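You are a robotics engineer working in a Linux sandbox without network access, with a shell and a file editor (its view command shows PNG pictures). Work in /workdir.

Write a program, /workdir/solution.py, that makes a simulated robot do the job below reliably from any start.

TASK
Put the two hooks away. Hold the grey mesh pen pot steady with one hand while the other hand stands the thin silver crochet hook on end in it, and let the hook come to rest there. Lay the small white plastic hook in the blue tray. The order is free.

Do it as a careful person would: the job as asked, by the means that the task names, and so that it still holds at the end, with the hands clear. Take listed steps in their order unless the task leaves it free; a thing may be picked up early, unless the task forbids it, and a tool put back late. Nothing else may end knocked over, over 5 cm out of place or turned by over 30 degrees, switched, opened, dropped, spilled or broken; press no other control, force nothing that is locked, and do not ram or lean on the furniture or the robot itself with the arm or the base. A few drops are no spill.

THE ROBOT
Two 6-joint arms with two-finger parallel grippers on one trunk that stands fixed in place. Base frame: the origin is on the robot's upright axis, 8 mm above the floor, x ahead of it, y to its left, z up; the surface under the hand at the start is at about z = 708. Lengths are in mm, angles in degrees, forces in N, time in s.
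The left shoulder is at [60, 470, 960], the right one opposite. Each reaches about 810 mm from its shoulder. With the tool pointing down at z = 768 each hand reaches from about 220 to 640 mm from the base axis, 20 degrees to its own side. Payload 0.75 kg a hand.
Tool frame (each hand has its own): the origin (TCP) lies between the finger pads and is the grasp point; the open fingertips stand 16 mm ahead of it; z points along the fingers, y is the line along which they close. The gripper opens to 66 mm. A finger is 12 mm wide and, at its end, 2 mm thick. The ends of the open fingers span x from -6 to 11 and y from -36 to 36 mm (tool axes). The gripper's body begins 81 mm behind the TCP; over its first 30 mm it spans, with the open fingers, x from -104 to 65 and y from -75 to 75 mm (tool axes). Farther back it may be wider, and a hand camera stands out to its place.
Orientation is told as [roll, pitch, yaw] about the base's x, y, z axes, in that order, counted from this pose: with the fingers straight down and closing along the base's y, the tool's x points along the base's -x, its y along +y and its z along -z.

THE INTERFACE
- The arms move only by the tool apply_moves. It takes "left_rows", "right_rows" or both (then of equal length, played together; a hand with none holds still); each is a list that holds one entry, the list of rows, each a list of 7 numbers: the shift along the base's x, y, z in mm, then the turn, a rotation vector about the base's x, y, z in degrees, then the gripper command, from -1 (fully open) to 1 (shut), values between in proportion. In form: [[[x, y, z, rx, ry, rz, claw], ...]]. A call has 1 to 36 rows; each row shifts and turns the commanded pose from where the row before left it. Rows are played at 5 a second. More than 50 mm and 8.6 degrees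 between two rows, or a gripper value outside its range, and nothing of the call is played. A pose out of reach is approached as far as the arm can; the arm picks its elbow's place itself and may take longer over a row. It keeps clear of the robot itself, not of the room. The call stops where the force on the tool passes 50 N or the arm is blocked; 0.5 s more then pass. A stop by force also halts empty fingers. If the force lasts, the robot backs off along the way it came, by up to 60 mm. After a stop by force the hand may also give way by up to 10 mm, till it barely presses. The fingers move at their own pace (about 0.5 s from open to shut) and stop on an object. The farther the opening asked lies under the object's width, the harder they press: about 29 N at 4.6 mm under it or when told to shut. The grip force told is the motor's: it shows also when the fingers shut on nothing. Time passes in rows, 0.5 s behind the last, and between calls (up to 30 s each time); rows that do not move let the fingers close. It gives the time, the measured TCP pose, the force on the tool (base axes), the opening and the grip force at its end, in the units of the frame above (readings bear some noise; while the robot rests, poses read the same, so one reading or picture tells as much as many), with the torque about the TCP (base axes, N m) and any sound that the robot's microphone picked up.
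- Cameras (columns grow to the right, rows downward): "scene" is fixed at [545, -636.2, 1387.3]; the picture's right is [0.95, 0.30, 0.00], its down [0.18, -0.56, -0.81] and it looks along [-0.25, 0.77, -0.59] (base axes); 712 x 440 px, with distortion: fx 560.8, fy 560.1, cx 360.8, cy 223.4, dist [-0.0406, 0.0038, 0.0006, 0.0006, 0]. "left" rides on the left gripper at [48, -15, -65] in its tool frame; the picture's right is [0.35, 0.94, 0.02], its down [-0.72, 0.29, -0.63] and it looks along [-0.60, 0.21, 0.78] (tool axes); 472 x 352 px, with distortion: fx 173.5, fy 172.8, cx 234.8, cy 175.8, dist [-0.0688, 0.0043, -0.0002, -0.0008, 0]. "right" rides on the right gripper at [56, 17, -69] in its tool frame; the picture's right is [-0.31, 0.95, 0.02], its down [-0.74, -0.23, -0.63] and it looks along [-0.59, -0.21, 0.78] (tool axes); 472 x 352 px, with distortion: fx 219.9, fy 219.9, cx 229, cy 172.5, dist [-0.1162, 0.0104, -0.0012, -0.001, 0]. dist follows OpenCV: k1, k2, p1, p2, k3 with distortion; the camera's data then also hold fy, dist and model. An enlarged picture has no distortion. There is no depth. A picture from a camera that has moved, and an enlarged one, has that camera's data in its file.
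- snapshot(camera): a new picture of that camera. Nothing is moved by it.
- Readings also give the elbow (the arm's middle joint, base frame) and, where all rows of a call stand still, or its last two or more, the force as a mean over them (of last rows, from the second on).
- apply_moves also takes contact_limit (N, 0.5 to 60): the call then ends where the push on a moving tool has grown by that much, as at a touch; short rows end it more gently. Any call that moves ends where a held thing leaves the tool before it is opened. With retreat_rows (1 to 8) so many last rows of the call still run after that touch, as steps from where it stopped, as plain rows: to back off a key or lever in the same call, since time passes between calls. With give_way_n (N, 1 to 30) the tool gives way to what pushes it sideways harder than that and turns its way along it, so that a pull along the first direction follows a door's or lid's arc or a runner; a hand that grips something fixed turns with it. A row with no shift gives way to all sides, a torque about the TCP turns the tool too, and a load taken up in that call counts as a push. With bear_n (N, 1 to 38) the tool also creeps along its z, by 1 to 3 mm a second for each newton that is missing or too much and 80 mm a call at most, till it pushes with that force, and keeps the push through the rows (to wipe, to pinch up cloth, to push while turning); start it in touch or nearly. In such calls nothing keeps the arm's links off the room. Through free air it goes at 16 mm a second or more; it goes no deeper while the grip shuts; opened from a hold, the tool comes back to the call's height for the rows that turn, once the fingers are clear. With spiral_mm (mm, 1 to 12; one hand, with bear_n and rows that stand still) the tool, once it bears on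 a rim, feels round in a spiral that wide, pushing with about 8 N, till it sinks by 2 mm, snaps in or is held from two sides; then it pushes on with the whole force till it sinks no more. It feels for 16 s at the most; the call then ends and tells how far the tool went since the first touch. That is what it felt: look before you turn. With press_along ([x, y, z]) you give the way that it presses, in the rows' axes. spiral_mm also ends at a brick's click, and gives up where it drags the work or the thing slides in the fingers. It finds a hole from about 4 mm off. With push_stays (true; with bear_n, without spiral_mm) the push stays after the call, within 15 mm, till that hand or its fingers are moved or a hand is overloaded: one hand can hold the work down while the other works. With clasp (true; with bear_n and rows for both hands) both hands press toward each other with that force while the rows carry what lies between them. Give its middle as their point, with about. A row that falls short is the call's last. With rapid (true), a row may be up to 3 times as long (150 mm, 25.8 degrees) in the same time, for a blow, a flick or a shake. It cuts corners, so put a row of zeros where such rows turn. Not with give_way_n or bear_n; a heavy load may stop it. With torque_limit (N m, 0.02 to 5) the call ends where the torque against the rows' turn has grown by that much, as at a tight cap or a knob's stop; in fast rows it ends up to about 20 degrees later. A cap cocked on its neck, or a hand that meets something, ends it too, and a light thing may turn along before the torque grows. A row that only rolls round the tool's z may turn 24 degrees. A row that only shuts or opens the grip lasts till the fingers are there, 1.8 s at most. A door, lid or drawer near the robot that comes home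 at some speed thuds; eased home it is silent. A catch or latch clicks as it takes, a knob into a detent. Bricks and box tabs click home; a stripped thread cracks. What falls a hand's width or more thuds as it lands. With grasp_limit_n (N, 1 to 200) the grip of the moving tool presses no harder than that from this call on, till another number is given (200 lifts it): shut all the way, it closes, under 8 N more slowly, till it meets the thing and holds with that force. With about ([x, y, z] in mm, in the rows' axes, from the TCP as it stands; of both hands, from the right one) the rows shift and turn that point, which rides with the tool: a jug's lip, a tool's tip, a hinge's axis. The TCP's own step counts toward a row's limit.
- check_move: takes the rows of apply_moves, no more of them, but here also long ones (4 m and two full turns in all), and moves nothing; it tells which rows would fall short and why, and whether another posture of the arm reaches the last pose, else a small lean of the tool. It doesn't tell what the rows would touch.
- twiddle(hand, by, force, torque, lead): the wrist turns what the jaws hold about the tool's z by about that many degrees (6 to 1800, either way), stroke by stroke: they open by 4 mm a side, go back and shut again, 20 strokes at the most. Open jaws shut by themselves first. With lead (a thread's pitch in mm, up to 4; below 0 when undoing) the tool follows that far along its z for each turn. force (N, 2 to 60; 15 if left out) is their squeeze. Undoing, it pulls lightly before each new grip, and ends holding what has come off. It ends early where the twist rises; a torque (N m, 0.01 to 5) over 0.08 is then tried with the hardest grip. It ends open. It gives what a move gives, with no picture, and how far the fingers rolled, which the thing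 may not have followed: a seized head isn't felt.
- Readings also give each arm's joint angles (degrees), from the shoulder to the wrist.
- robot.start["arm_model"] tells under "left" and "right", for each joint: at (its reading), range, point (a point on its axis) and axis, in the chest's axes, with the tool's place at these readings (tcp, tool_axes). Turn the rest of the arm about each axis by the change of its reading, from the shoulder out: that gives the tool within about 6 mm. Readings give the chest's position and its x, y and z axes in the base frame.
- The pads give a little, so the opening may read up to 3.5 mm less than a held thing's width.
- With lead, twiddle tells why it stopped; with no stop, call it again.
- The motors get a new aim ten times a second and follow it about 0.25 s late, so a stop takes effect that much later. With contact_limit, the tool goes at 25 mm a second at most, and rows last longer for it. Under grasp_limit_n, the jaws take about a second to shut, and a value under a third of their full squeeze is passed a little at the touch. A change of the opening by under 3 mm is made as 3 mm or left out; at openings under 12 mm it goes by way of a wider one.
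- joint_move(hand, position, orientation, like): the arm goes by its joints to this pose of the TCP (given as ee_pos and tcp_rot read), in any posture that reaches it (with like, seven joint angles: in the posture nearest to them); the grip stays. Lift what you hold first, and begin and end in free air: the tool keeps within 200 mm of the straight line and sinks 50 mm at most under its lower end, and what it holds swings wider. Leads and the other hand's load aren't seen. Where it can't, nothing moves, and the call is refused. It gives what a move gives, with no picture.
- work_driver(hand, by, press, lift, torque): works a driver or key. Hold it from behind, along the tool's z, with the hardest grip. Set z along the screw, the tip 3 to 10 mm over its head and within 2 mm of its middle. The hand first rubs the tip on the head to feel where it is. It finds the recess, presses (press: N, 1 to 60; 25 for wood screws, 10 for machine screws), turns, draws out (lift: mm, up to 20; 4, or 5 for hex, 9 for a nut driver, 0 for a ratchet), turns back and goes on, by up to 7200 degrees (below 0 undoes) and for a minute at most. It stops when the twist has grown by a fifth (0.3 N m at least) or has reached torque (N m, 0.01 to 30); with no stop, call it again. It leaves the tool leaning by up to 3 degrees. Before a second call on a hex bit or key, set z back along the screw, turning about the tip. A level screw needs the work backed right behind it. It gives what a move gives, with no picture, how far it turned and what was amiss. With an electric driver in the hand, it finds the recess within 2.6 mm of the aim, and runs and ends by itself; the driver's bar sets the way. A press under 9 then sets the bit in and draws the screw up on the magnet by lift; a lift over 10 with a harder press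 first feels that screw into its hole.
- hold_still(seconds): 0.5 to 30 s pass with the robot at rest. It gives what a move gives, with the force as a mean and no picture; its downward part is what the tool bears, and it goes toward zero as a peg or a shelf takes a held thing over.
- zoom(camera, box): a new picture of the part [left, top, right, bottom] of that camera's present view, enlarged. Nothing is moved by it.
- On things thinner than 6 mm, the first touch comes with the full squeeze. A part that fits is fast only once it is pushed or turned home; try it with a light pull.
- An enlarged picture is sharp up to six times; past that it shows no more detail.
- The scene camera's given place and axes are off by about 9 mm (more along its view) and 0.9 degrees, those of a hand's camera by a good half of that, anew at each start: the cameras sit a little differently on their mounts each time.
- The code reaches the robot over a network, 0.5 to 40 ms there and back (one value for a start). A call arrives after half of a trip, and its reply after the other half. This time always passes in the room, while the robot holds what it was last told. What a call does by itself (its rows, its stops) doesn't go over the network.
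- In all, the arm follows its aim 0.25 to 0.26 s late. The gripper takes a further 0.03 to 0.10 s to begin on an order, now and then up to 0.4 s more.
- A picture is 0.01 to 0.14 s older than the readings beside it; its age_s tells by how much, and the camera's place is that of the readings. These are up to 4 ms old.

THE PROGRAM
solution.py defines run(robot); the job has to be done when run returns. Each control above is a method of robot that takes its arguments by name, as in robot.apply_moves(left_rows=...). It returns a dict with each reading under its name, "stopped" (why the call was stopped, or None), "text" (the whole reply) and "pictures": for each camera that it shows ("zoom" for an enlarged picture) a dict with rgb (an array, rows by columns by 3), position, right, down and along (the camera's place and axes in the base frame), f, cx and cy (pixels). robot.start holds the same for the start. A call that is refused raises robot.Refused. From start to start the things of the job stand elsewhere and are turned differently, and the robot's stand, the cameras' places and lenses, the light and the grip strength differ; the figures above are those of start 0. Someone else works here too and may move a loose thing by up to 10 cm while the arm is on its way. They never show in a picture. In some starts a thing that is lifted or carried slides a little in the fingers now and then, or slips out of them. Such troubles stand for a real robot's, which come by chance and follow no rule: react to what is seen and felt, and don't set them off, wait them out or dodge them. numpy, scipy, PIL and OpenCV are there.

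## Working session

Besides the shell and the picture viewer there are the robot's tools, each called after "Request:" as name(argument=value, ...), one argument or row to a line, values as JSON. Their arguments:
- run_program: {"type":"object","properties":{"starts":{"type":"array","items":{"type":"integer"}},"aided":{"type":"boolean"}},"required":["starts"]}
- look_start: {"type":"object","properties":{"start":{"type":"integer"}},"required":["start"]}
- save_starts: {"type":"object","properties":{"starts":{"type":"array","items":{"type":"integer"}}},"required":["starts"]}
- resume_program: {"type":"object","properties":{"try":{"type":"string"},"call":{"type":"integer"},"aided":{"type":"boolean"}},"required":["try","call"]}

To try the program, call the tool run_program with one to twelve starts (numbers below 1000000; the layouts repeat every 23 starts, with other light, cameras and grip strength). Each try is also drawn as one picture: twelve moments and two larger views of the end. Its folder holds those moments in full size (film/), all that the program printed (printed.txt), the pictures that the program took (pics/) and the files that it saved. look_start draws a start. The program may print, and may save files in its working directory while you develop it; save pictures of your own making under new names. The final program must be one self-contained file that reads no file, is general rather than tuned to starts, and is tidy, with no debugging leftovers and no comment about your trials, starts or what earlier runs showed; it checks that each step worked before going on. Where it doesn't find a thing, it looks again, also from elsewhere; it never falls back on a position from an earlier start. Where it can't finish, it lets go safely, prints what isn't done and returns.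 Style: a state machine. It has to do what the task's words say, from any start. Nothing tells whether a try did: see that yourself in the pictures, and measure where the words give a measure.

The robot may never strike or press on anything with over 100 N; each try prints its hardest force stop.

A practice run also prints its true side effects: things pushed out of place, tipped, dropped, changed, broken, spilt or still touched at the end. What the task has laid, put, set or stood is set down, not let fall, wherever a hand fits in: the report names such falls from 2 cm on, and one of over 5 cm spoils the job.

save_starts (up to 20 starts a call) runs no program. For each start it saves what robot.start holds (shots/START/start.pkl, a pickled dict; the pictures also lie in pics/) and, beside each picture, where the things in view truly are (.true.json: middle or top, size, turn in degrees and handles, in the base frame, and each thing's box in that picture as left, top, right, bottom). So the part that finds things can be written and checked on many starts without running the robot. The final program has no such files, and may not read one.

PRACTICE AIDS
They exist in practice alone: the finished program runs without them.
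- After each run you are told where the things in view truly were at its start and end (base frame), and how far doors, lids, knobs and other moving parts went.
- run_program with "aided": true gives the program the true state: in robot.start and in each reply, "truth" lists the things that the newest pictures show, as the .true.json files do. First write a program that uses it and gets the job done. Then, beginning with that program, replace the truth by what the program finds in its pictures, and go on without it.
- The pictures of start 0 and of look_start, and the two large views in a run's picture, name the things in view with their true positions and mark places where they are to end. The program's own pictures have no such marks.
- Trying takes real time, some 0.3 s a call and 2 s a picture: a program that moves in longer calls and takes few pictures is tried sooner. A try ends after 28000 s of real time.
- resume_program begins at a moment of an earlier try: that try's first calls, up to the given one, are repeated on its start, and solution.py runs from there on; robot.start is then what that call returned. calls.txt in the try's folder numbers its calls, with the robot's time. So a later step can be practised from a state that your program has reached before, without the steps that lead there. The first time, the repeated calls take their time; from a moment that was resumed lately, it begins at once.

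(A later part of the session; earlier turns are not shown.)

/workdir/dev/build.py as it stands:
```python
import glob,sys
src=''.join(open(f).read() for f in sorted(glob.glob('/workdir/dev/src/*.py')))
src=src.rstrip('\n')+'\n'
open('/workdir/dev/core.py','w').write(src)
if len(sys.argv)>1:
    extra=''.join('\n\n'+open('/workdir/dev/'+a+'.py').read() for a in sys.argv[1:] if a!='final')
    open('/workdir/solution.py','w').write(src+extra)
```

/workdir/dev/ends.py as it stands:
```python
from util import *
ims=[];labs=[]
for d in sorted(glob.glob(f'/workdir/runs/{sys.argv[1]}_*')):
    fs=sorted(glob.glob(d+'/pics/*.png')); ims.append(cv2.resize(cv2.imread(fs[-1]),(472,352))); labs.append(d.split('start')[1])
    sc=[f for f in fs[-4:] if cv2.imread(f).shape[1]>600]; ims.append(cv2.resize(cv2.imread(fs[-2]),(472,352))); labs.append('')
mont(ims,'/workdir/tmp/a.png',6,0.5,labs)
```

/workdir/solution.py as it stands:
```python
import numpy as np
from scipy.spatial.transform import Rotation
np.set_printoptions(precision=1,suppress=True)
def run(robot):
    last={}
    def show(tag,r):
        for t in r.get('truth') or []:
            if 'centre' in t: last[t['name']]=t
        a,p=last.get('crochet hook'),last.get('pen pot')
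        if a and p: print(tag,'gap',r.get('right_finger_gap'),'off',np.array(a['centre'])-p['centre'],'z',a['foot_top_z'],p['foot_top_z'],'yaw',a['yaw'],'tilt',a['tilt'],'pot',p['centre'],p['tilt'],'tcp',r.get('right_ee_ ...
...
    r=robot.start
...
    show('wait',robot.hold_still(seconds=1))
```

```bash
cd /workdir/dev && python3 build.py final && cmp final_031.py ../solution.py && echo restored
```

```text
restored
```

```bash
cd /workdir/dev && sed -n 155,166p ../runs/031_start1014/calls.txt | tr '\n' ';'; cat > probe2.py <<'E'
import numpy as np
from scipy.spatial.transform import Rotation
np.set_printoptions(precision=1,suppress=True)
def run(robot):
    last={}
    def show(tag,r):
        for t in r.get('truth') or []:
            if 'centre' in t: last[t['name']]=t
        a,p=last.get('crochet hook'),last.get('pen pot')
        if a and p: print(tag,'gap',r.get('right_finger_gap'),'off',np.array(a['centre'])-p['centre'],'z',a['foot_top_z'],p['foot_top_z'],'yaw',a['yaw'],'tilt',a['tilt'],'pot',p['centre'],p['tilt'],'tcp',r.get('right_ee_pos'))
    def go(d,claw,n=1,**k): return robot.apply_moves(right_rows=[[[*map(float,d),0,0,0,float(claw)]]*n],**k)
    r=robot.start
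    ax=Rotation.from_euler('xyz',r['right_tcp_rot'],degrees=True).as_matrix()@np.diag([-1,1,-1])
    print('x',ax[:,0],'y',ax[:,1],'z',ax[:,2],'F',r['right_force'])
    show('start',r); show('scene',robot.snapshot(camera='scene'))
    g=r['right_finger_gap']
    for o in (g+9,g+14,g+19): show('open',go([0,0,0],1-2*o/66,2,grasp_limit_n=200))
    show('wait',robot.hold_still(seconds=1))
E
cp probe2.py ../solution.py
```

```text
155 246.9 s hold_still;156 252.2 s apply_moves;157 253.3 s apply_moves;158 254.2 s apply_moves;159 255.1 s apply_moves;160 256.2 s apply_moves;161 257.9 s apply_moves;162 262.2 s apply_moves;163 263.3 s apply_moves;164 263.3 s zoom;165 263.3 s zoom;166 263.5 s zoom;
```

Request:
resume_program(
  try="031_start1014",
  call=156,
  aided=true,
)

```text
start 1014: the program ran to its end; ended at 257 s after 5 calls; force stops 0; side effects: crochet hook is still touched; picture: runs/034_start1014/film.png
truly, at the start (base frame, mm): pen pot middle [411.0, -107.0, 869.0], turned 72.0 degrees; crochet hook middle [437.0, 359.0, 819.0], turned 151.0 degrees; pot top [411.0, -107.0, 820.0], turned 72.0 degrees; white printed hook middle [332.0, 411.0, 832.0], turned -7.0 degrees; blue parts tray top [406.0, 129.0, 819.0], turned -91.0 degrees; blue parts tray middle [406.0, 129.0, 830.0], turned -1.0 degrees; kitchen scale tare button middle [560.0, 259.0, 836.0], slid to -0.0 (shut 0.0, open 2.0); plate cleaner bottle trigger middle [604.0, 543.0, 1009.0], turned to -0.0 degrees (shut 0.0, open 20.0); plate cleaner bottle middle [574.0, 556.0, 936.0], turned 156.0 degrees; press heater switch middle [617.0, -64.0, 852.0], turned to -12.0 degrees (shut -12.0, open 12.0); kitchen scale middle [636.0, 338.0, 826.0], turned -77.0 degrees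; press plug middle [624.0, 146.0, 861.0], turned 5.0 degrees; press cord middle [642.0, 37.0, 837.0]; blue mounting block middle [569.0, -265.0, 827.0], turned 37.0 degrees; press handle middle [696.0, -143.0, 969.0], slid to -0.0 (shut 0.0, open 48.0); lid middle [670.0, 511.0, 859.0], turned -45.0 degrees
truly, at the end (base frame, mm): pen pot middle [412.0, -107.0, 869.0], turned 70.0 degrees; crochet hook middle [402.0, -103.0, 876.0], turned 127.0 degrees; pot top [412.0, -107.0, 820.0], turned 70.0 degrees; white printed hook middle [407.0, 128.0, 836.0], turned -8.0 degrees; blue parts tray top [406.0, 129.0, 819.0], turned -91.0 degrees; brass insert middle [569.0, -265.0, 840.0], slid to 0.0 (shut 0.0, open 6.0); blue mounting block middle [569.0, -265.0, 827.0], turned 37.0 degrees; press heater switch middle [617.0, -64.0, 852.0], turned to -12.0 degrees (shut -12.0, open 12.0); blue parts tray middle [406.0, 129.0, 830.0], turned -1.0 degrees; press handle middle [696.0, -143.0, 969.0], slid to -0.0 (shut 0.0, open 48.0); insert press middle [684.0, -123.0, 931.0], turned 5.0 degrees; dryer start key middle [643.0, -316.0, 861.0], slid to -0.0 (shut 0.0, open 2.0); press cord middle [642.0, 37.0, 837.0]; press plug middle [624.0, 146.0, 861.0], turned 5.0 degrees; spool dryer middle [741.0, -387.0, 856.0], turned 5.0 degrees; dryer heat dial middle [654.0, -455.0, 872.0], turned to 0.0 degrees (shut 0.0, open 90.0)
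truly, parts that move: kitchen scale tare button slides from 0 (shut) to 2 (open) mm: -0 at the start, -0 to -0 on the way, -0 at the end; plate cleaner bottle trigger turns from 0 (shut) to 20 (open) degrees: -0 at the start, -0 to -0 on the way, -0 at the end; press heater switch turns from -12 (shut) to 12 (open) degrees: -12 at the start, -12 to -12 on the way, -12 at the end; press handle slides from 0 (shut) to 48 (open) mm: -0 at the start, -0 to -0 on the way, -0 at the end; brass insert slides from 0 (shut) to 6 (open) mm: 0 at the start, 0 to 0 on the way, 0 at the end; dryer start key slides from 0 (shut) to 2 (open) mm: -0 at the start, -0 to -0 on the way, -0 at the end; dryer heat dial turns from 0 (shut) to 90 (open) degrees: 0 at the start, 0 to 0 on the way, 0 at the end
x [-0.8  0.4  0.5] y [0.5 0.9 0.1] z [-0.4  0.3 -0.9] F [-4.3, -2.8, 3.8]
start gap 4.1 off [-9.  3.  7.] z [820.0, 934.0] [816.0, 924.0] yaw 128.0 tilt 53 pot [412.0, -108.0, 870.0] 1 tcp [396.5, -142.3, 924.4]
scene gap None off [-9.  3.  7.] z [820.0, 934.0] [816.0, 924.0] yaw 128.0 tilt 53 pot [412.0, -108.0, 870.0] 1 tcp None
open gap 13.2 off [-9.  3.  7.] z [818.0, 933.0] [816.0, 922.0] yaw 128.0 tilt 54 pot [412.0, -107.0, 869.0] 0 tcp [396.6, -142.5, 924.3]
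open gap 18.1 off [-9.  4.  7.] z [818.0, 934.0] [816.0, 922.0] yaw 128.0 tilt 54 pot [412.0, -107.0, 869.0] 0 tcp [396.6, -142.5, 924.3]
open gap 23.2 off [-10.   4.   7.] z [818.0, 934.0] [816.0, 922.0] yaw 127.0 tilt 55 pot [412.0, -107.0, 869.0] 0 tcp [396.4, -142.1, 924.5]
wait gap 23.2 off [-10.   4.   7.] z [818.0, 934.0] [816.0, 922.0] yaw 127.0 tilt 55 pot [412.0, -107.0, 869.0] 0 tcp [396.4, -142.1, 924.5]
```

```bash
cd /workdir/dev && python3 build.py final && cmp final_031.py ../solution.py && echo restored
```

```text
restored
```

```bash
cd /workdir/dev && cmp ../solution.py ../runs/031_start1011/solution.py && echo "same as batch 031"
```

```text
same as batch 031
```

Request:
run_program(
  starts=[1021,1022,1023,48211,130477,275903,391562,560019,742388,918254],
)

```text
start 1021: the program ran to its end; ended at 355 s after 230 calls; force stops 0; side effects: none; picture: runs/035_start1021/film.png
truly, at the start (base frame, mm): pen pot middle [427.0, -145.0, 838.0], turned -172.0 degrees; crochet hook middle [387.0, 428.0, 794.0], turned -132.0 degrees; pot top [427.0, -145.0, 795.0], turned -172.0 degrees; white printed hook middle [333.0, 278.0, 806.0], turned 138.0 degrees; blue parts tray top [333.0, 71.0, 794.0], turned -78.0 degrees; blue parts tray middle [333.0, 71.0, 805.0], turned 12.0 degrees; press heater switch middle [564.0, -94.0, 826.0], turned to -12.0 degrees (shut -12.0, open 12.0); press handle middle [635.0, -177.0, 940.0], slid to -0.0 (shut 0.0, open 47.0); blue mounting block middle [507.0, -268.0, 801.0], turned 23.0 degrees; press cord middle [596.0, 4.0, 812.0]; insert press middle [625.0, -156.0, 904.0], turned 0.0 degrees; press plug middle [586.0, 111.0, 835.0], turned 0.0 degrees; plate cleaner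 bottle trigger middle [562.0, 504.0, 980.0], turned to -0.0 degrees (shut 0.0, open 20.0); kitchen scale tare button middle [528.0, 234.0, 811.0], slid to -0.0 (shut 0.0, open 2.0); plate cleaner bottle middle [538.0, 483.0, 909.0], turned -139.0 degrees; dryer plug middle [681.0, 112.0, 835.0], turned 0.0 degrees
truly, at the end (base frame, mm): pen pot middle [430.0, -143.0, 838.0], turned -177.0 degrees; crochet hook middle [433.0, -120.0, 852.0], turned -48.0 degrees; pot top [430.0, -143.0, 795.0], turned -177.0 degrees; white printed hook middle [334.0, 69.0, 809.0], turned 139.0 degrees; blue parts tray top [333.0, 71.0, 794.0], turned -78.0 degrees; blue parts tray middle [333.0, 71.0, 805.0], turned 12.0 degrees; plate cleaner bottle middle [538.0, 483.0, 909.0], turned -139.0 degrees; blue mounting block middle [507.0, -268.0, 801.0], turned 23.0 degrees; kitchen scale tare button middle [528.0, 234.0, 811.0], slid to -0.0 (shut 0.0, open 2.0); plate cleaner bottle trigger middle [562.0, 504.0, 980.0], turned to -0.0 degrees (shut 0.0, open 20.0); dryer heat dial middle [571.0, -478.0, 846.0], turned to 0.0 degrees (shut 0.0, open 90.0)
truly, parts that move: press heater switch turns from -12 (shut) to 12 (open) degrees: -12 at the start, -12 to -12 on the way, -12 at the end; press handle slides from 0 (shut) to 47 (open) mm: -0 at the start, -0 to -0 on the way, -0 at the end; plate cleaner bottle trigger turns from 0 (shut) to 20 (open) degrees: -0 at the start, -0 to -0 on the way, -0 at the end; kitchen scale tare button slides from 0 (shut) to 2 (open) mm: -0 at the start, -0 to -0 on the way, -0 at the end; dryer start key slides from 0 (shut) to 2 (open) mm: -0 at the start, -0 to -0 on the way, -0 at the end; brass insert slides from 0 (shut) to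 5 (open) mm: 0 at the start, 0 to 0 on the way, 0 at the end; dryer heat dial turns from 0 (shut) to 90 (open) degrees: 0 at the start, 0 to 0 on the way, 0 at the end
Setback in STAND_CROCHET_HOOK: the left arm stopped in row 11 (left hand): the held thing left the tool; the commanded pose is now the measured one.

start 1022: the program ran to its end; ended at 320 s after 211 calls; force stops 0; side effects: none; picture: runs/035_start1022/film.png
truly, at the start (base frame, mm): pen pot middle [357.0, -121.0, 850.0], turned 108.0 degrees; crochet hook middle [499.0, 369.0, 805.0], turned -137.0 degrees; pot top [357.0, -121.0, 806.0], turned 108.0 degrees; white printed hook middle [424.0, 240.0, 817.0], turned -19.0 degrees; blue parts tray top [454.0, 98.0, 805.0], turned 27.0 degrees; blue parts tray middle [454.0, 98.0, 816.0], turned 117.0 degrees; press heater switch middle [614.0, -144.0, 838.0], turned to -12.0 degrees (shut -12.0, open 12.0); blue mounting block middle [533.0, -325.0, 813.0], turned 28.0 degrees; kitchen scale tare button middle [600.0, 223.0, 822.0], slid to -0.0 (shut 0.0, open 2.0); press handle middle [675.0, -235.0, 952.0], slid to -0.0 (shut 0.0, open 47.0); press cord middle [656.0, -51.0, 823.0]; press plug middle [659.0, 57.0, 846.0], turned -6.0 degrees
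truly, at the end (base frame, mm): pen pot middle [358.0, -122.0, 850.0], turned 110.0 degrees; crochet hook middle [359.0, -129.0, 855.0], turned -76.0 degrees; pot top [358.0, -122.0, 806.0], turned 110.0 degrees; white printed hook middle [456.0, 95.0, 821.0], turned -20.0 degrees; blue parts tray top [454.0, 98.0, 805.0], turned 27.0 degrees; blue parts tray middle [454.0, 98.0, 816.0], turned 117.0 degrees; blue mounting block middle [533.0, -325.0, 813.0], turned 28.0 degrees
truly, parts that move: press heater switch turns from -12 (shut) to 12 (open) degrees: -12 at the start, -12 to -12 on the way, -12 at the end; kitchen scale tare button slides from 0 (shut) to 2 (open) mm: -0 at the start, -0 to -0 on the way, -0 at the end; press handle slides from 0 (shut) to 47 (open) mm: -0 at the start, -0 to -0 on the way, -0 at the end; dryer lid turns from 0 (shut) to 100 (open) degrees: -0 at the start, -0 to -0 on the way, -0 at the end; plate cleaner bottle trigger turns from 0 (shut) to 20 (open) degrees: -0 at the start, -0 to -0 on the way, -0 at the end
Setback in STAND_CROCHET_HOOK: the left arm stopped in row 6 (left hand): the held thing left the tool; the commanded pose is now the measured one.

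start 1023: the program ran to its end; ended at 271 s after 179 calls; force stops 0; side effects: none; picture: runs/035_start1023/film.png
truly, at the start (base frame, mm): pen pot middle [501.0, 23.0, 833.0], turned -105.0 degrees; crochet hook middle [520.0, 278.0, 787.0], turned -150.0 degrees; pot top [501.0, 23.0, 789.0], turned -105.0 degrees; white printed hook middle [405.0, 188.0, 799.0], turned -31.0 degrees; blue parts tray top [525.0, 125.0, 788.0], turned -97.0 degrees; plate cleaner bottle trigger middle [675.0, 472.0, 969.0], turned to -0.0 degrees (shut 0.0, open 20.0); plate cleaner bottle middle [643.0, 476.0, 900.0], turned 173.0 degrees; blue parts tray middle [525.0, 125.0, 798.0], turned -7.0 degrees; press heater switch middle [615.0, -111.0, 819.0], turned to -12.0 degrees (shut -12.0, open 12.0); kitchen scale tare button middle [626.0, 222.0, 804.0], slid to -0.0 (shut 0.0, open 2.0); press plug middle [656.0, 86.0, 828.0], turned -5.0 degrees; press cord middle [655.0, -20.0, 805.0]; press handle middle [677.0, -199.0, 931.0], slid to -0.0 (shut 0.0, open 46.0); kitchen scale middle [719.0, 270.0, 794.0], turned -95.0 degrees; lid middle [756.0, 416.0, 824.0], turned -89.0 degrees; insert press middle [669.0, -178.0, 895.0], turned -5.0 degrees
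truly, at the end (base frame, mm): pen pot middle [502.0, 24.0, 833.0], turned -107.0 degrees; crochet hook middle [522.0, 40.0, 848.0], turned 156.0 degrees; pot top [502.0, 24.0, 789.0], turned -107.0 degrees; white printed hook middle [526.0, 124.0, 803.0], turned -32.0 degrees; blue parts tray top [526.0, 124.0, 788.0], turned -97.0 degrees; dryer start key middle [598.0, -354.0, 828.0], slid to -0.0 (shut 0.0, open 2.0); dryer heat dial middle [586.0, -486.0, 838.0], turned to 0.0 degrees (shut 0.0, open 90.0); blue parts tray middle [526.0, 124.0, 798.0], turned -7.0 degrees; blue mounting block middle [591.0, -294.0, 795.0], turned -5.0 degrees
truly, parts that move: plate cleaner bottle trigger turns from 0 (shut) to 20 (open) degrees: -0 at the start, -0 to -0 on the way, -0 at the end; press heater switch turns from -12 (shut) to 12 (open) degrees: -12 at the start, -12 to -12 on the way, -12 at the end; kitchen scale tare button slides from 0 (shut) to 2 (open) mm: -0 at the start, -0 to -0 on the way, -0 at the end; press handle slides from 0 (shut) to 46 (open) mm: -0 at the start, -0 to -0 on the way, -0 at the end; dryer start key slides from 0 (shut) to 2 (open) mm: -0 at the start, -0 to -0 on the way, -0 at the end; dryer heat dial turns from 0 (shut) to 90 (open) degrees: 0 at the start, 0 to 0 on the way, 0 at the end

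start 48211: the program ran to its end; ended at 275 s after 175 calls; force stops 0; side effects: none; picture: runs/035_start48211/film.png
truly, at the start (base frame, mm): pen pot middle [369.0, -120.0, 873.0], turned 8.0 degrees; crochet hook middle [350.0, 376.0, 821.0], turned -61.0 degrees; pot top [369.0, -120.0, 822.0], turned 8.0 degrees; white printed hook middle [337.0, 157.0, 835.0], turned 132.0 degrees; blue parts tray top [476.0, 144.0, 822.0], turned -165.0 degrees; press heater switch middle [586.0, -77.0, 854.0], turned to -12.0 degrees (shut -12.0, open 12.0); blue parts tray middle [475.0, 144.0, 833.0], turned -75.0 degrees; press cord middle [611.0, 24.0, 839.0]; press handle middle [664.0, -157.0, 970.0], slid to -0.0 (shut 0.0, open 48.0); press plug middle [595.0, 133.0, 863.0], turned 4.0 degrees; insert press middle [652.0, -137.0, 933.0], turned 4.0 degrees; blue mounting block middle [591.0, -270.0, 829.0], turned 4.0 degrees; kitchen scale tare button middle [542.0, 268.0, 838.0], slid to -0.0 (shut 0.0, open 2.0); dryer plug middle [691.0, 140.0, 863.0], turned 4.0 degrees
truly, at the end (base frame, mm): pen pot middle [370.0, -121.0, 873.0], turned 6.0 degrees; crochet hook middle [380.0, -95.0, 888.0], turned -52.0 degrees; pot top [370.0, -121.0, 822.0], turned 6.0 degrees; white printed hook middle [472.0, 145.0, 840.0], turned 128.0 degrees; blue parts tray top [476.0, 144.0, 822.0], turned -165.0 degrees; blue parts tray middle [475.0, 144.0, 833.0], turned -75.0 degrees; kitchen scale tare button middle [542.0, 268.0, 838.0], slid to -0.0 (shut 0.0, open 2.0); plate cleaner bottle middle [556.0, 556.0, 938.0], turned -168.0 degrees; dryer start key middle [608.0, -330.0, 863.0], slid to -0.0 (shut 0.0, open 2.0); blue mounting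 block middle [591.0, -270.0, 829.0], turned 4.0 degrees
truly, parts that move: press heater switch turns from -12 (shut) to 12 (open) degrees: -12 at the start, -12 to -12 on the way, -12 at the end; press handle slides from 0 (shut) to 48 (open) mm: -0 at the start, -0 to -0 on the way, -0 at the end; kitchen scale tare button slides from 0 (shut) to 2 (open) mm: -0 at the start, -0 to -0 on the way, -0 at the end; dryer lid turns from 0 (shut) to 100 (open) degrees: -0 at the start, -0 to -0 on the way, -0 at the end; dryer start key slides from 0 (shut) to 2 (open) mm: -0 at the start, -0 to -0 on the way, -0 at the end; plate cleaner bottle trigger turns from 0 (shut) to 20 (open) degrees: -0 at the start, -0 to -0 on the way, -0 at the end; dryer heat dial turns from 0 (shut) to 90 (open) degrees: 0 at the start, 0 to 0 on the way, 0 at the end
Setback in PICK_WHITE_HOOK: the white hook is no longer under the hand.

start 130477: the program ran to its end; ended at 297 s after 197 calls; force stops 0; side effects: none; picture: runs/035_start130477/film.png
truly, at the start (base frame, mm): pen pot middle [371.0, -77.0, 858.0], turned 178.0 degrees; crochet hook middle [466.0, 459.0, 811.0], turned -34.0 degrees; pot top [371.0, -77.0, 812.0], turned 178.0 degrees; white printed hook middle [412.0, 346.0, 823.0], turned -162.0 degrees; blue parts tray top [356.0, 139.0, 811.0], turned -113.0 degrees; dryer heat dial middle [534.0, -466.0, 864.0], turned to 0.0 degrees (shut 0.0, open 90.0); dryer start key middle [542.0, -327.0, 853.0], slid to -0.0 (shut 0.0, open 2.0); light strip switch middle [593.0, -598.0, 868.0], turned to 12.0 degrees (shut -12.0, open 12.0); spool dryer middle [630.0, -410.0, 848.0], turned -3.0 degrees; heat key middle [589.0, -625.0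, 865.0], slid to -0.0 (shut 0.0, open 2.0); dryer lid middle [659.0, -406.0, 893.0], turned to -0.0 degrees (shut 0.0, open 100.0); model dial middle [616.0, -616.0, 875.0], turned to 0.0 degrees (shut 0.0, open 90.0); home key middle [588.0, -652.0, 865.0], slid to -0.0 (shut 0.0, open 2.0); blue mounting block middle [533.0, -265.0, 819.0], turned -3.0 degrees; grey filament spool middle [664.0, -407.0, 840.0], turned -83.0 degrees; filament guide tube middle [770.0, -554.0, 1039.0]
truly, at the end (base frame, mm): pen pot middle [373.0, -77.0, 858.0], turned 177.0 degrees; crochet hook middle [381.0, -54.0, 872.0], turned -54.0 degrees; pot top [373.0, -77.0, 812.0], turned 177.0 degrees; white printed hook middle [357.0, 137.0, 828.0], turned -165.0 degrees; blue parts tray top [356.0, 138.0, 811.0], turned -113.0 degrees; blue parts tray middle [356.0, 138.0, 823.0], turned -23.0 degrees; dryer start key middle [542.0, -327.0, 853.0], slid to -0.0 (shut 0.0, open 2.0); dryer heat dial middle [534.0, -466.0, 864.0], turned to 0.0 degrees (shut 0.0, open 90.0); blue mounting block middle [533.0, -265.0, 819.0], turned -3.0 degrees; kitchen scale tare button middle [546.0, 270.0, 828.0], slid to -0.0 (shut 0.0, open 2.0); spool dryer middle [630.0, -410.0, 848.0], turned -3.0 degrees; plate cleaner bottle middle [560.0, 528.0, 928.0], turned 156.0 degrees; plate cleaner bottle trigger middle [590.0, 514.0, 1001.0], turned to -0.0 degrees (shut 0.0, open 20.0)
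truly, parts that move: dryer heat dial turns from 0 (shut) to 90 (open) degrees: 0 at the start, 0 to 0 on the way, 0 at the end; dryer start key slides from 0 (shut) to 2 (open) mm: -0 at the start, -0 to -0 on the way, -0 at the end; light strip switch turns from -12 (shut) to 12 (open) degrees: 12 at the start, 12 to 12 on the way, 12 at the end; heat key slides from 0 (shut) to 2 (open) mm: -0 at the start, -0 to -0 on the way, -0 at the end; dryer lid turns from 0 (shut) to 100 (open) degrees: -0 at the start, -0 to -0 on the way, -0 at the end; model dial turns from 0 (shut) to 90 (open) degrees: 0 at the start, 0 to 0 on the way, 0 at the end; home key slides from 0 (shut) to 2 (open) mm: -0 at the start, -0 to -0 on the way, -0 at the end; plate cleaner bottle trigger turns from 0 (shut) to 20 (open) degrees: -0 at the start, -0 to -0 on the way, -0 at the end
Setback in PICK_WHITE_HOOK: the white hook is no longer under the hand.

start 275903: the program ran to its end; ended at 280 s after 174 calls; force stops 0; side effects: none; picture: runs/035_start275903/film.png
truly, at the start (base frame, mm): pen pot middle [241.0, 41.0, 769.0], turned 117.0 degrees; crochet hook middle [377.0, 397.0, 727.0], turned 85.0 degrees; pot top [241.0, 41.0, 728.0], turned 117.0 degrees; white printed hook middle [372.0, 279.0, 738.0], turned -165.0 degrees; blue parts tray top [387.0, 144.0, 727.0], turned 109.0 degrees; press heater switch middle [495.0, -17.0, 757.0], turned to -12.0 degrees (shut -12.0, open 12.0); press handle middle [557.0, -96.0, 862.0], slid to -0.0 (shut 0.0, open 43.0); blue parts tray middle [387.0, 144.0, 737.0], turned -161.0 degrees; press cord middle [527.0, 71.0, 744.0]; blue mounting block middle [421.0, -171.0, 734.0], turned 44.0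 degrees; insert press middle [548.0, -77.0, 828.0], turned -2.0 degrees; press plug middle [523.0, 171.0, 765.0], turned -2.0 degrees; plate cleaner bottle trigger middle [509.0, 498.0, 899.0], turned to -0.0 degrees (shut 0.0, open 20.0); dryer plug middle [610.0, 168.0, 765.0], turned -2.0 degrees; plate cleaner bottle middle [480.0, 506.0, 833.0], turned 165.0 degrees; kitchen scale tare button middle [472.0, 302.0, 743.0], slid to -0.0 (shut 0.0, open 2.0)
truly, at the end (base frame, mm): pen pot middle [239.0, 42.0, 769.0], turned 118.0 degrees; crochet hook middle [240.0, 44.0, 775.0], turned -172.0 degrees; pot top [239.0, 42.0, 728.0], turned 118.0 degrees; white printed hook middle [387.0, 142.0, 742.0], turned -164.0 degrees; blue parts tray top [387.0, 144.0, 727.0], turned 109.0 degrees; blue parts tray middle [387.0, 144.0, 737.0], turned -161.0 degrees; kitchen scale tare button middle [472.0, 302.0, 743.0], slid to -0.0 (shut 0.0, open 2.0); blue mounting block middle [421.0, -171.0, 734.0], turned 44.0 degrees; plate cleaner bottle trigger middle [509.0, 498.0, 899.0], turned to -0.0 degrees (shut 0.0, open 20.0); plate cleaner bottle middle [480.0, 506.0, 833.0], turned 165.0 degrees; press plug middle [523.0, 171.0, 765.0], turned -2.0 degrees; spool dryer middle [572.0, -319.0, 761.0], turned -2.0 degrees; light strip switch middle [542.0, -489.0, 779.0], turned to 12.0 degrees (shut -12.0, open 12.0); kitchen scale middle [564.0, 338.0, 733.0], turned -101.0 degrees; heat key middle [540.0, -513.0, 776.0], slid to -0.0 (shut 0.0, open 1.0); dryer lid middle [598.0, -315.0, 801.0], turned to -0.0 degrees (shut 0.0, open 100.0)
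truly, parts that move: press heater switch turns from -12 (shut) to 12 (open) degrees: -12 at the start, -12 to -12 on the way, -12 at the end; press handle slides from 0 (shut) to 43 (open) mm: -0 at the start, -0 to -0 on the way, -0 at the end; plate cleaner bottle trigger turns from 0 (shut) to 20 (open) degrees: -0 at the start, -0 to -0 on the way, -0 at the end; kitchen scale tare button slides from 0 (shut) to 2 (open) mm: -0 at the start, -0 to -0 on the way, -0 at the end; dryer start key slides from 0 (shut) to 1 (open) mm: -0 at the start, -0 to -0 on the way, -0 at the end; dryer lid turns from 0 (shut) to 100 (open) degrees: -0 at the start, -0 to -0 on the way, -0 at the end; dryer heat dial turns from 0 (shut) to 90 (open) degrees: 0 at the start, 0 to 0 on the way, 0 at the end; light strip switch turns from -12 (shut) to 12 (open) degrees: 12 at the start, 12 to 12 on the way, 12 at the end

start 391562: the program ran to its end; ended at 275 s after 167 calls; force stops 0; side effects: none; picture: runs/035_start391562/film.png
truly, at the start (base frame, mm): pen pot middle [357.0, -121.0, 850.0], turned 108.0 degrees; crochet hook middle [499.0, 369.0, 805.0], turned -137.0 degrees; pot top [357.0, -121.0, 806.0], turned 108.0 degrees; white printed hook middle [424.0, 240.0, 817.0], turned -19.0 degrees; blue parts tray top [454.0, 97.0, 805.0], turned 27.0 degrees; blue parts tray middle [454.0, 97.0, 816.0], turned 117.0 degrees; press heater switch middle [614.0, -144.0, 838.0], turned to -12.0 degrees (shut -12.0, open 12.0); press plug middle [659.0, 57.0, 846.0], turned -6.0 degrees; press cord middle [656.0, -51.0, 823.0]; kitchen scale tare button middle [600.0, 223.0, 822.0], slid to -0.0 (shut 0.0, open 2.0); press handle middle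 [675.0, -235.0, 952.0], slid to -0.0 (shut 0.0, open 47.0); blue mounting block middle [533.0, -325.0, 813.0], turned 28.0 degrees
truly, at the end (base frame, mm): pen pot middle [357.0, -123.0, 850.0], turned 109.0 degrees; crochet hook middle [341.0, -143.0, 864.0], turned 72.0 degrees; pot top [357.0, -123.0, 806.0], turned 109.0 degrees; white printed hook middle [453.0, 96.0, 821.0], turned -19.0 degrees; blue parts tray top [454.0, 97.0, 805.0], turned 27.0 degrees; blue mounting block middle [533.0, -325.0, 813.0], turned 28.0 degrees; blue parts tray middle [454.0, 97.0, 816.0], turned 117.0 degrees; dryer start key middle [592.0, -392.0, 846.0], slid to -0.0 (shut 0.0, open 2.0)
truly, parts that move: press heater switch turns from -12 (shut) to 12 (open) degrees: -12 at the start, -12 to -12 on the way, -12 at the end; kitchen scale tare button slides from 0 (shut) to 2 (open) mm: -0 at the start, -0 to -0 on the way, -0 at the end; press handle slides from 0 (shut) to 47 (open) mm: -0 at the start, -0 to -0 on the way, -0 at the end; dryer start key slides from 0 (shut) to 2 (open) mm: -0 at the start, -0 to -0 on the way, -0 at the end; dryer heat dial turns from 0 (shut) to 90 (open) degrees: 0 at the start, 0 to 0 on the way, 0 at the end

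start 560019: the program ran to its end; ended at 405 s after 255 calls; force stops 0; side effects: none; picture: runs/035_start560019/film.png
truly, at the start (base frame, mm): pen pot middle [396.0, 74.0, 777.0], turned 70.0 degrees; crochet hook middle [324.0, 347.0, 731.0], turned -81.0 degrees; pot top [396.0, 74.0, 733.0], turned 70.0 degrees; white printed hook middle [321.0, 238.0, 744.0], turned -17.0 degrees; blue parts tray top [423.0, 244.0, 733.0], turned -101.0 degrees; press handle middle [590.0, -29.0, 867.0], slid to -0.0 (shut 0.0, open 43.0); press heater switch middle [522.0, 47.0, 762.0], turned to -12.0 degrees (shut -12.0, open 12.0); brass insert middle [466.0, -129.0, 750.0], slid to 0.0 (shut 0.0, open 5.0); blue mounting block middle [466.0, -129.0, 739.0], turned -2.0 degrees; insert press middle [579.0, -9.0, 833.0], turned 2.0 degrees; plate cleaner bottle trigger middle [484.0, 589.0, 904.0], turned to -0.0 degrees (shut 0.0, open 20.0); press cord middle [549.0, 138.0, 748.0]; dryer start key middle [533.0, -183.0, 770.0], slid to -0.0 (shut 0.0, open 1.0); blue parts tray middle [423.0, 244.0, 743.0], turned -11.0 degrees; press plug middle [538.0, 237.0, 770.0], turned 2.0 degrees; plate cleaner bottle middle [454.0, 587.0, 838.0], turned -178.0 degrees
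truly, at the end (base frame, mm): pen pot middle [388.0, 73.0, 777.0], turned 79.0 degrees; crochet hook middle [413.0, 69.0, 793.0], turned 162.0 degrees; pot top [388.0, 73.0, 733.0], turned 79.0 degrees; white printed hook middle [423.0, 243.0, 749.0], turned -17.0 degrees; blue parts tray top [423.0, 244.0, 733.0], turned -101.0 degrees; blue parts tray middle [423.0, 244.0, 743.0], turned -11.0 degrees; kitchen scale tare button middle [487.0, 363.0, 747.0], slid to -0.0 (shut 0.0, open 2.0); plate cleaner bottle middle [454.0, 587.0, 838.0], turned -178.0 degrees; plate cleaner bottle trigger middle [484.0, 589.0, 904.0], turned to -0.0 degrees (shut 0.0, open 20.0); dryer heat dial middle [537.0, -309.0, 779.0], turned to 0.0 degrees (shut 0.0, open 90.0); press plug middle [538.0, 237.0, 770.0], turned 2.0 degrees; brass insert middle [466.0, -129.0, 750.0], slid to 0.0 (shut 0.0, open 5.0); blue mounting block middle [466.0, -129.0, 739.0], turned -2.0 degrees; dryer start key middle [533.0, -183.0, 770.0], slid to -0.0 (shut 0.0, open 1.0); kitchen scale middle [576.0, 406.0, 738.0], turned -97.0 degrees
truly, parts that move: press handle slides from 0 (shut) to 43 (open) mm: -0 at the start, -0 to -0 on the way, -0 at the end; press heater switch turns from -12 (shut) to 12 (open) degrees: -12 at the start, -12 to -12 on the way, -12 at the end; brass insert slides from 0 (shut) to 5 (open) mm: 0 at the start, 0 to 0 on the way, 0 at the end; plate cleaner bottle trigger turns from 0 (shut) to 20 (open) degrees: -0 at the start, -0 to -0 on the way, -0 at the end; dryer start key slides from 0 (shut) to 1 (open) mm: -0 at the start, -0 to -0 on the way, -0 at the end; kitchen scale tare button slides from 0 (shut) to 2 (open) mm: -0 at the start, -0 to -0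 on the way, -0 at the end; dryer lid turns from 0 (shut) to 100 (open) degrees: -0 at the start, -0 to -0 on the way, -0 at the end; dryer heat dial turns from 0 (shut) to 90 (open) degrees: 0 at the start, 0 to 0 on the way, 0 at the end
Setback in PICK_CROCHET_HOOK: the crochet hook is no longer under the hand.
Setback in PICK_CROCHET_HOOK: the crochet hook is not in the fingers.

start 742388: the program ran to its end; ended at 284 s after 181 calls; force stops 0; side effects: none; picture: runs/035_start742388/film.png
truly, at the start (base frame, mm): pen pot middle [363.0, 46.0, 852.0], turned 148.0 degrees; crochet hook middle [387.0, 438.0, 804.0], turned -101.0 degrees; pot top [363.0, 46.0, 806.0], turned 148.0 degrees; white printed hook middle [265.0, 363.0, 817.0], turned 99.0 degrees; blue parts tray top [407.0, 254.0, 805.0], turned 143.0 degrees; dryer heat dial middle [563.0, -406.0, 856.0], turned to 0.0 degrees (shut 0.0, open 90.0); plate cleaner bottle trigger middle [548.0, 525.0, 991.0], turned to -0.0 degrees (shut 0.0, open 20.0); light strip switch middle [628.0, -532.0, 860.0], turned to 12.0 degrees (shut -12.0, open 12.0); heat key middle [626.0, -558.0, 858.0], slid to -0.0 (shut 0.0, open 2.0); plate cleaner bottle middle [523.0, 545.0, 920.0], turned 141.0 degrees; home key middle [627.0, -585.0, 858.0], slid to -0.0 (shut 0.0, open 2.0); model dial middle [652.0, -548.0, 867.0], turned to 0.0 degrees (shut 0.0, open 90.0); blue parts tray middle [407.0, 254.0, 816.0], turned -127.0 degrees; dryer start key middle [562.0, -269.0, 846.0], slid to -0.0 (shut 0.0, open 2.0); stop key middle [627.0, -611.0, 858.0], slid to -0.0 (shut 0.0, open 2.0); kitchen scale tare button middle [535.0, 321.0, 822.0], slid to -0.0 (shut 0.0, open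 2.0)
truly, at the end (base frame, mm): pen pot middle [362.0, 46.0, 852.0], turned 150.0 degrees; crochet hook middle [349.0, 69.0, 867.0], turned -30.0 degrees; pot top [362.0, 46.0, 806.0], turned 150.0 degrees; white printed hook middle [411.0, 256.0, 821.0], turned 99.0 degrees; blue parts tray top [408.0, 253.0, 805.0], turned 143.0 degrees; blue parts tray middle [408.0, 253.0, 816.0], turned -127.0 degrees; kitchen scale tare button middle [535.0, 321.0, 822.0], slid to -0.0 (shut 0.0, open 2.0); plate cleaner bottle trigger middle [548.0, 525.0, 991.0], turned to -0.0 degrees (shut 0.0, open 20.0); plate cleaner bottle middle [523.0, 545.0, 920.0], turned 141.0 degrees; dryer heat dial middle [563.0, -406.0, 856.0], turned to 0.0 degrees (shut 0.0, open 90.0); dryer start key middle [562.0, -269.0, 846.0], slid to -0.0 (shut 0.0, open 2.0); blue mounting block middle [549.0, -209.0, 812.0], turned 0.0 degrees; press plug middle [579.0, 185.0, 846.0], turned 0.0 degrees
truly, parts that move: dryer heat dial turns from 0 (shut) to 90 (open) degrees: 0 at the start, 0 to 0 on the way, 0 at the end; plate cleaner bottle trigger turns from 0 (shut) to 20 (open) degrees: -0 at the start, -0 to -0 on the way, -0 at the end; light strip switch turns from -12 (shut) to 12 (open) degrees: 12 at the start, 12 to 12 on the way, 12 at the end; heat key slides from 0 (shut) to 2 (open) mm: -0 at the start, -0 to -0 on the way, -0 at the end; home key slides from 0 (shut) to 2 (open) mm: -0 at the start, -0 to -0 on the way, -0 at the end; model dial turns from 0 (shut) to 90 (open) degrees: 0 at the start, 0 to 0 on the way, 0 at the end; dryer start key slides from 0 (shut) to 2 (open) mm: -0 at the start, -0 to -0 on the way, -0 at the end; stop key slides from 0 (shut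) to 2 (open) mm: -0 at the start, -0 to -0 on the way, -0 at the end
Setback in PICK_WHITE_HOOK: the white hook is no longer under the hand.

start 918254: the program ran to its end; ended at 267 s after 164 calls; force stops 0; side effects: none; picture: runs/035_start918254/film.png
truly, at the start (base frame, mm): pen pot middle [410.0, -107.0, 869.0], turned 72.0 degrees; crochet hook middle [437.0, 358.0, 819.0], turned 151.0 degrees; white printed hook middle [332.0, 411.0, 832.0], turned -8.0 degrees; blue parts tray top [406.0, 129.0, 819.0], turned -91.0 degrees; plate cleaner bottle trigger middle [604.0, 543.0, 1009.0], turned to -0.0 degrees (shut 0.0, open 20.0); plate cleaner bottle middle [574.0, 556.0, 936.0], turned 156.0 degrees; blue parts tray middle [406.0, 129.0, 830.0], turned -1.0 degrees; kitchen scale tare button middle [560.0, 259.0, 836.0], slid to -0.0 (shut 0.0, open 2.0); kitchen scale middle [636.0, 337.0, 826.0], turned -77.0 degrees; lid middle [670.0, 511.0, 859.0], turned -45.0 degrees; bed glue pot middle [670.0, 511.0, 839.0], turned -45.0 degrees; press plug middle [624.0, 146.0, 861.0], turned 5.0 degrees; press heater switch middle [617.0, -64.0, 852.0], turned to -12.0 degrees (shut -12.0, open 12.0); press cord middle [642.0, 37.0, 837.0]; white printed plaque middle [546.0, 739.0, 822.0], turned -19.0 degrees; blue misprinted cube middle [728.0, 590.0, 824.0], turned 63.0 degrees
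truly, at the end (base frame, mm): pen pot middle [411.0, -107.0, 869.0], turned 72.0 degrees; crochet hook middle [410.0, -105.0, 874.0], turned -10.0 degrees; pot top [411.0, -107.0, 820.0], turned 72.0 degrees; white printed hook middle [407.0, 128.0, 836.0], turned -7.0 degrees; blue parts tray top [406.0, 129.0, 819.0], turned -91.0 degrees; blue parts tray middle [406.0, 129.0, 830.0], turned -1.0 degrees; kitchen scale tare button middle [560.0, 259.0, 836.0], slid to -0.0 (shut 0.0, open 2.0); plate cleaner bottle middle [574.0, 556.0, 936.0], turned 156.0 degrees; blue mounting block middle [568.0, -265.0, 827.0], turned 37.0 degrees; plate cleaner bottle trigger middle [604.0, 543.0, 1009.0], turned to -0.0 degrees (shut 0.0, open 20.0)
truly, parts that move: plate cleaner bottle trigger turns from 0 (shut) to 20 (open) degrees: -0 at the start, -0 to -0 on the way, -0 at the end; kitchen scale tare button slides from 0 (shut) to 2 (open) mm: -0 at the start, -0 to -0 on the way, -0 at the end; press heater switch turns from -12 (shut) to 12 (open) degrees: -12 at the start, -12 to -12 on the way, -12 at the end; press handle slides from 0 (shut) to 48 (open) mm: -0 at the start, -0 to -0 on the way, -0 at the end
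```

```bash
cd /workdir/dev && python3 ends.py 035; ls ../runs/035_start1021/film
```

```text
00_0s.png
01_13s.png
02_41s.png
03_69s.png
04_93s.png
05_118s.png
06_149s.png
07_182s.png
08_215s.png
09_254s.png
10_318s.png
11_355s.png
```

View /workdir/tmp/a.png

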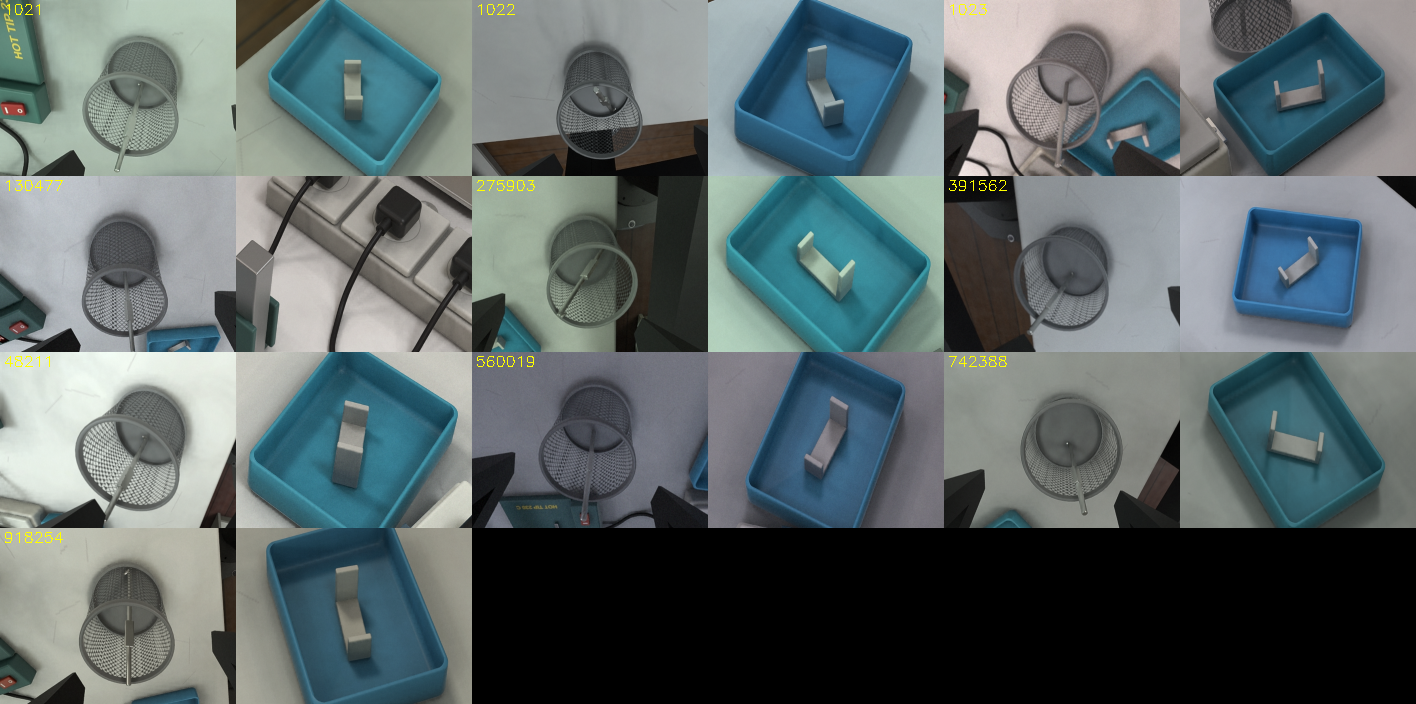

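```bash
cd /workdir/runs && python3 - <<'E'
import glob,re,json
for d in ('035_start560019','031_start1019','035_start1021','035_start1022'):
    L=[l.split() for l in open(d+'/calls.txt')]
    pics=[f for f in sorted(glob.glob(d+'/pics/*.png')) if '/000_' not in f]
    k=0; out=[]; prev=0
    for n,t,_,name in [l[:4] for l in L]:
        t=float(t)
        if name in('zoom','snapshot'): s='p'+pics[k].split('/')[-1][:3]; k+=1
        else: s=f'{t-prev:.1f}'
        if int(n)%10==0: s=f'[{n}]'+s
        prev=t
        if 112<=int(n)<=(200 if '560' in d else 160): out.append(s)
    print(d,re.sub(r'(p\d+)( (\[\d+\])?p\d+){2,} (p\d+)',r'\1..\4',' '.join(out)))
E
```

```text
035_start560019 0.8 2.3 2.8 0.7 p137 2.5 0.8 p141 [120]3.9 1.1 1.0 0.9 1.7 5.9 1.2 p150..p161 8.7 [140]0.7 p165 2.9 0.7 0.7 0.8 p170 1.2 0.9 1.0 [150]0.7 0.7 2.0 0.7 0.9 2.4 3.2 0.7 p183 p184 [160]2.4 0.8 p187 1.1 1.0 0.9 0.7 0.8 0.7 0.7 [170]1.2 0.9 1.8 1.1 1.7 3.9 2.1 1.2 1.1 1.2 [180]1.7 6.8 1.4 p210..p213 7.9 0.7 p217 [190]2.8 1.0 p220 1.2 0.7 0.8 0.7 1.9 0.7 2.9 [200]3.4
031_start1019 1.0 p135 1.2 0.7 1.0 0.7 0.8 1.1 [120]1.6 0.9 1.2 1.7 4.2 1.7 1.6 1.5 1.2 1.7 [130]3.7 1.1 p156..p159 7.0 0.8 p163 5.7 [140]0.7 0.8 p167 1.2 0.8 0.7 0.8 0.7 1.7 0.8 [150]2.3 3.4 0.7 p179 2.2 0.8 p182 1.2 0.9 0.9 [160]0.8
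035_start1021 1.2 0.7 0.7 1.8 0.7 2.8 7.3 0.7 [120]p142 2.7 0.8 p145 1.2 0.9 0.9 0.7 0.7 0.7 [130]0.8 0.7 0.7 0.7 1.1 1.5 5.4 1.1 0.9 1.1 [140]6.3 1.3 1.1 0.9 0.9 1.7 6.0 1.2 p173..p184 [160]p185
035_start1022 3.1 0.7 p136 2.4 0.8 p140 1.1 0.7 [120]1.0 0.7 0.7 0.7 0.7 0.7 0.7 0.7 0.8 1.1 [130]1.5 4.5 1.3 0.9 1.1 3.0 1.3 1.1 1.2 0.9 [140]1.7 4.0 1.3 p169..p172 5.8 0.7 p175 [150]2.8 0.7 p178 1.2 0.9 1.9 2.9 6.7 0.8 p187 [160]2.5
```

View /workdir/runs/035_start560019/film.png

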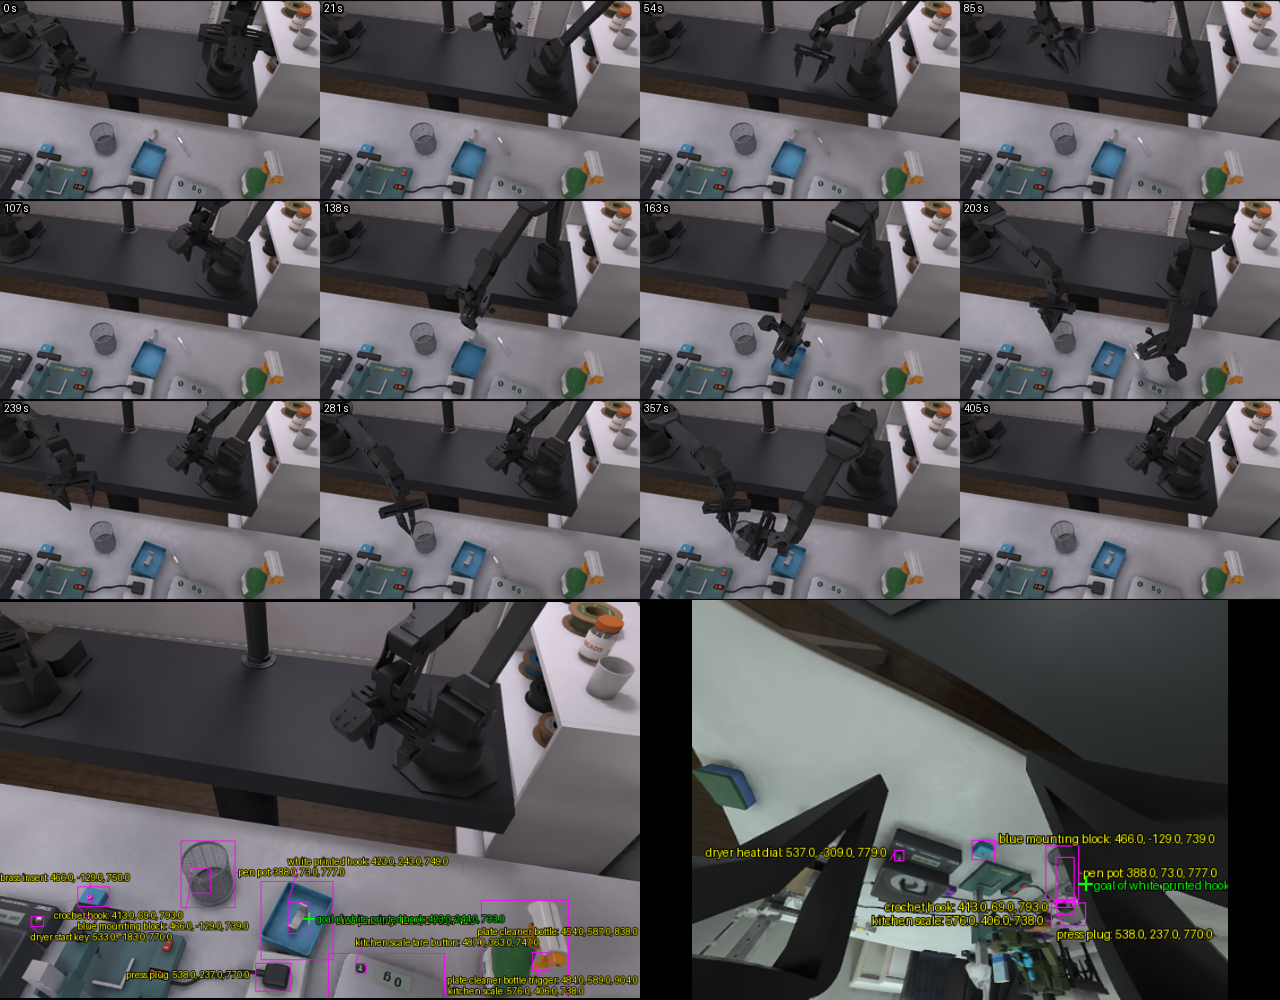

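```bash
cd /workdir/dev && cat > probe3.py <<'E'
import numpy as np
def run(robot):
    r=robot.start; print(r['left_ee_pos'],r['left_force'],r['left_joint angles'])
    for k in range(9):
        r=robot.apply_moves(left_rows=[[[0,0,-2.5,0,0,0,1-48/66]]]); print(r['left_ee_pos'],r['left_force'])
        if r['left_force'][2]>30: break
E
cp probe3.py ../solution.py
```

```text
(no output)
```

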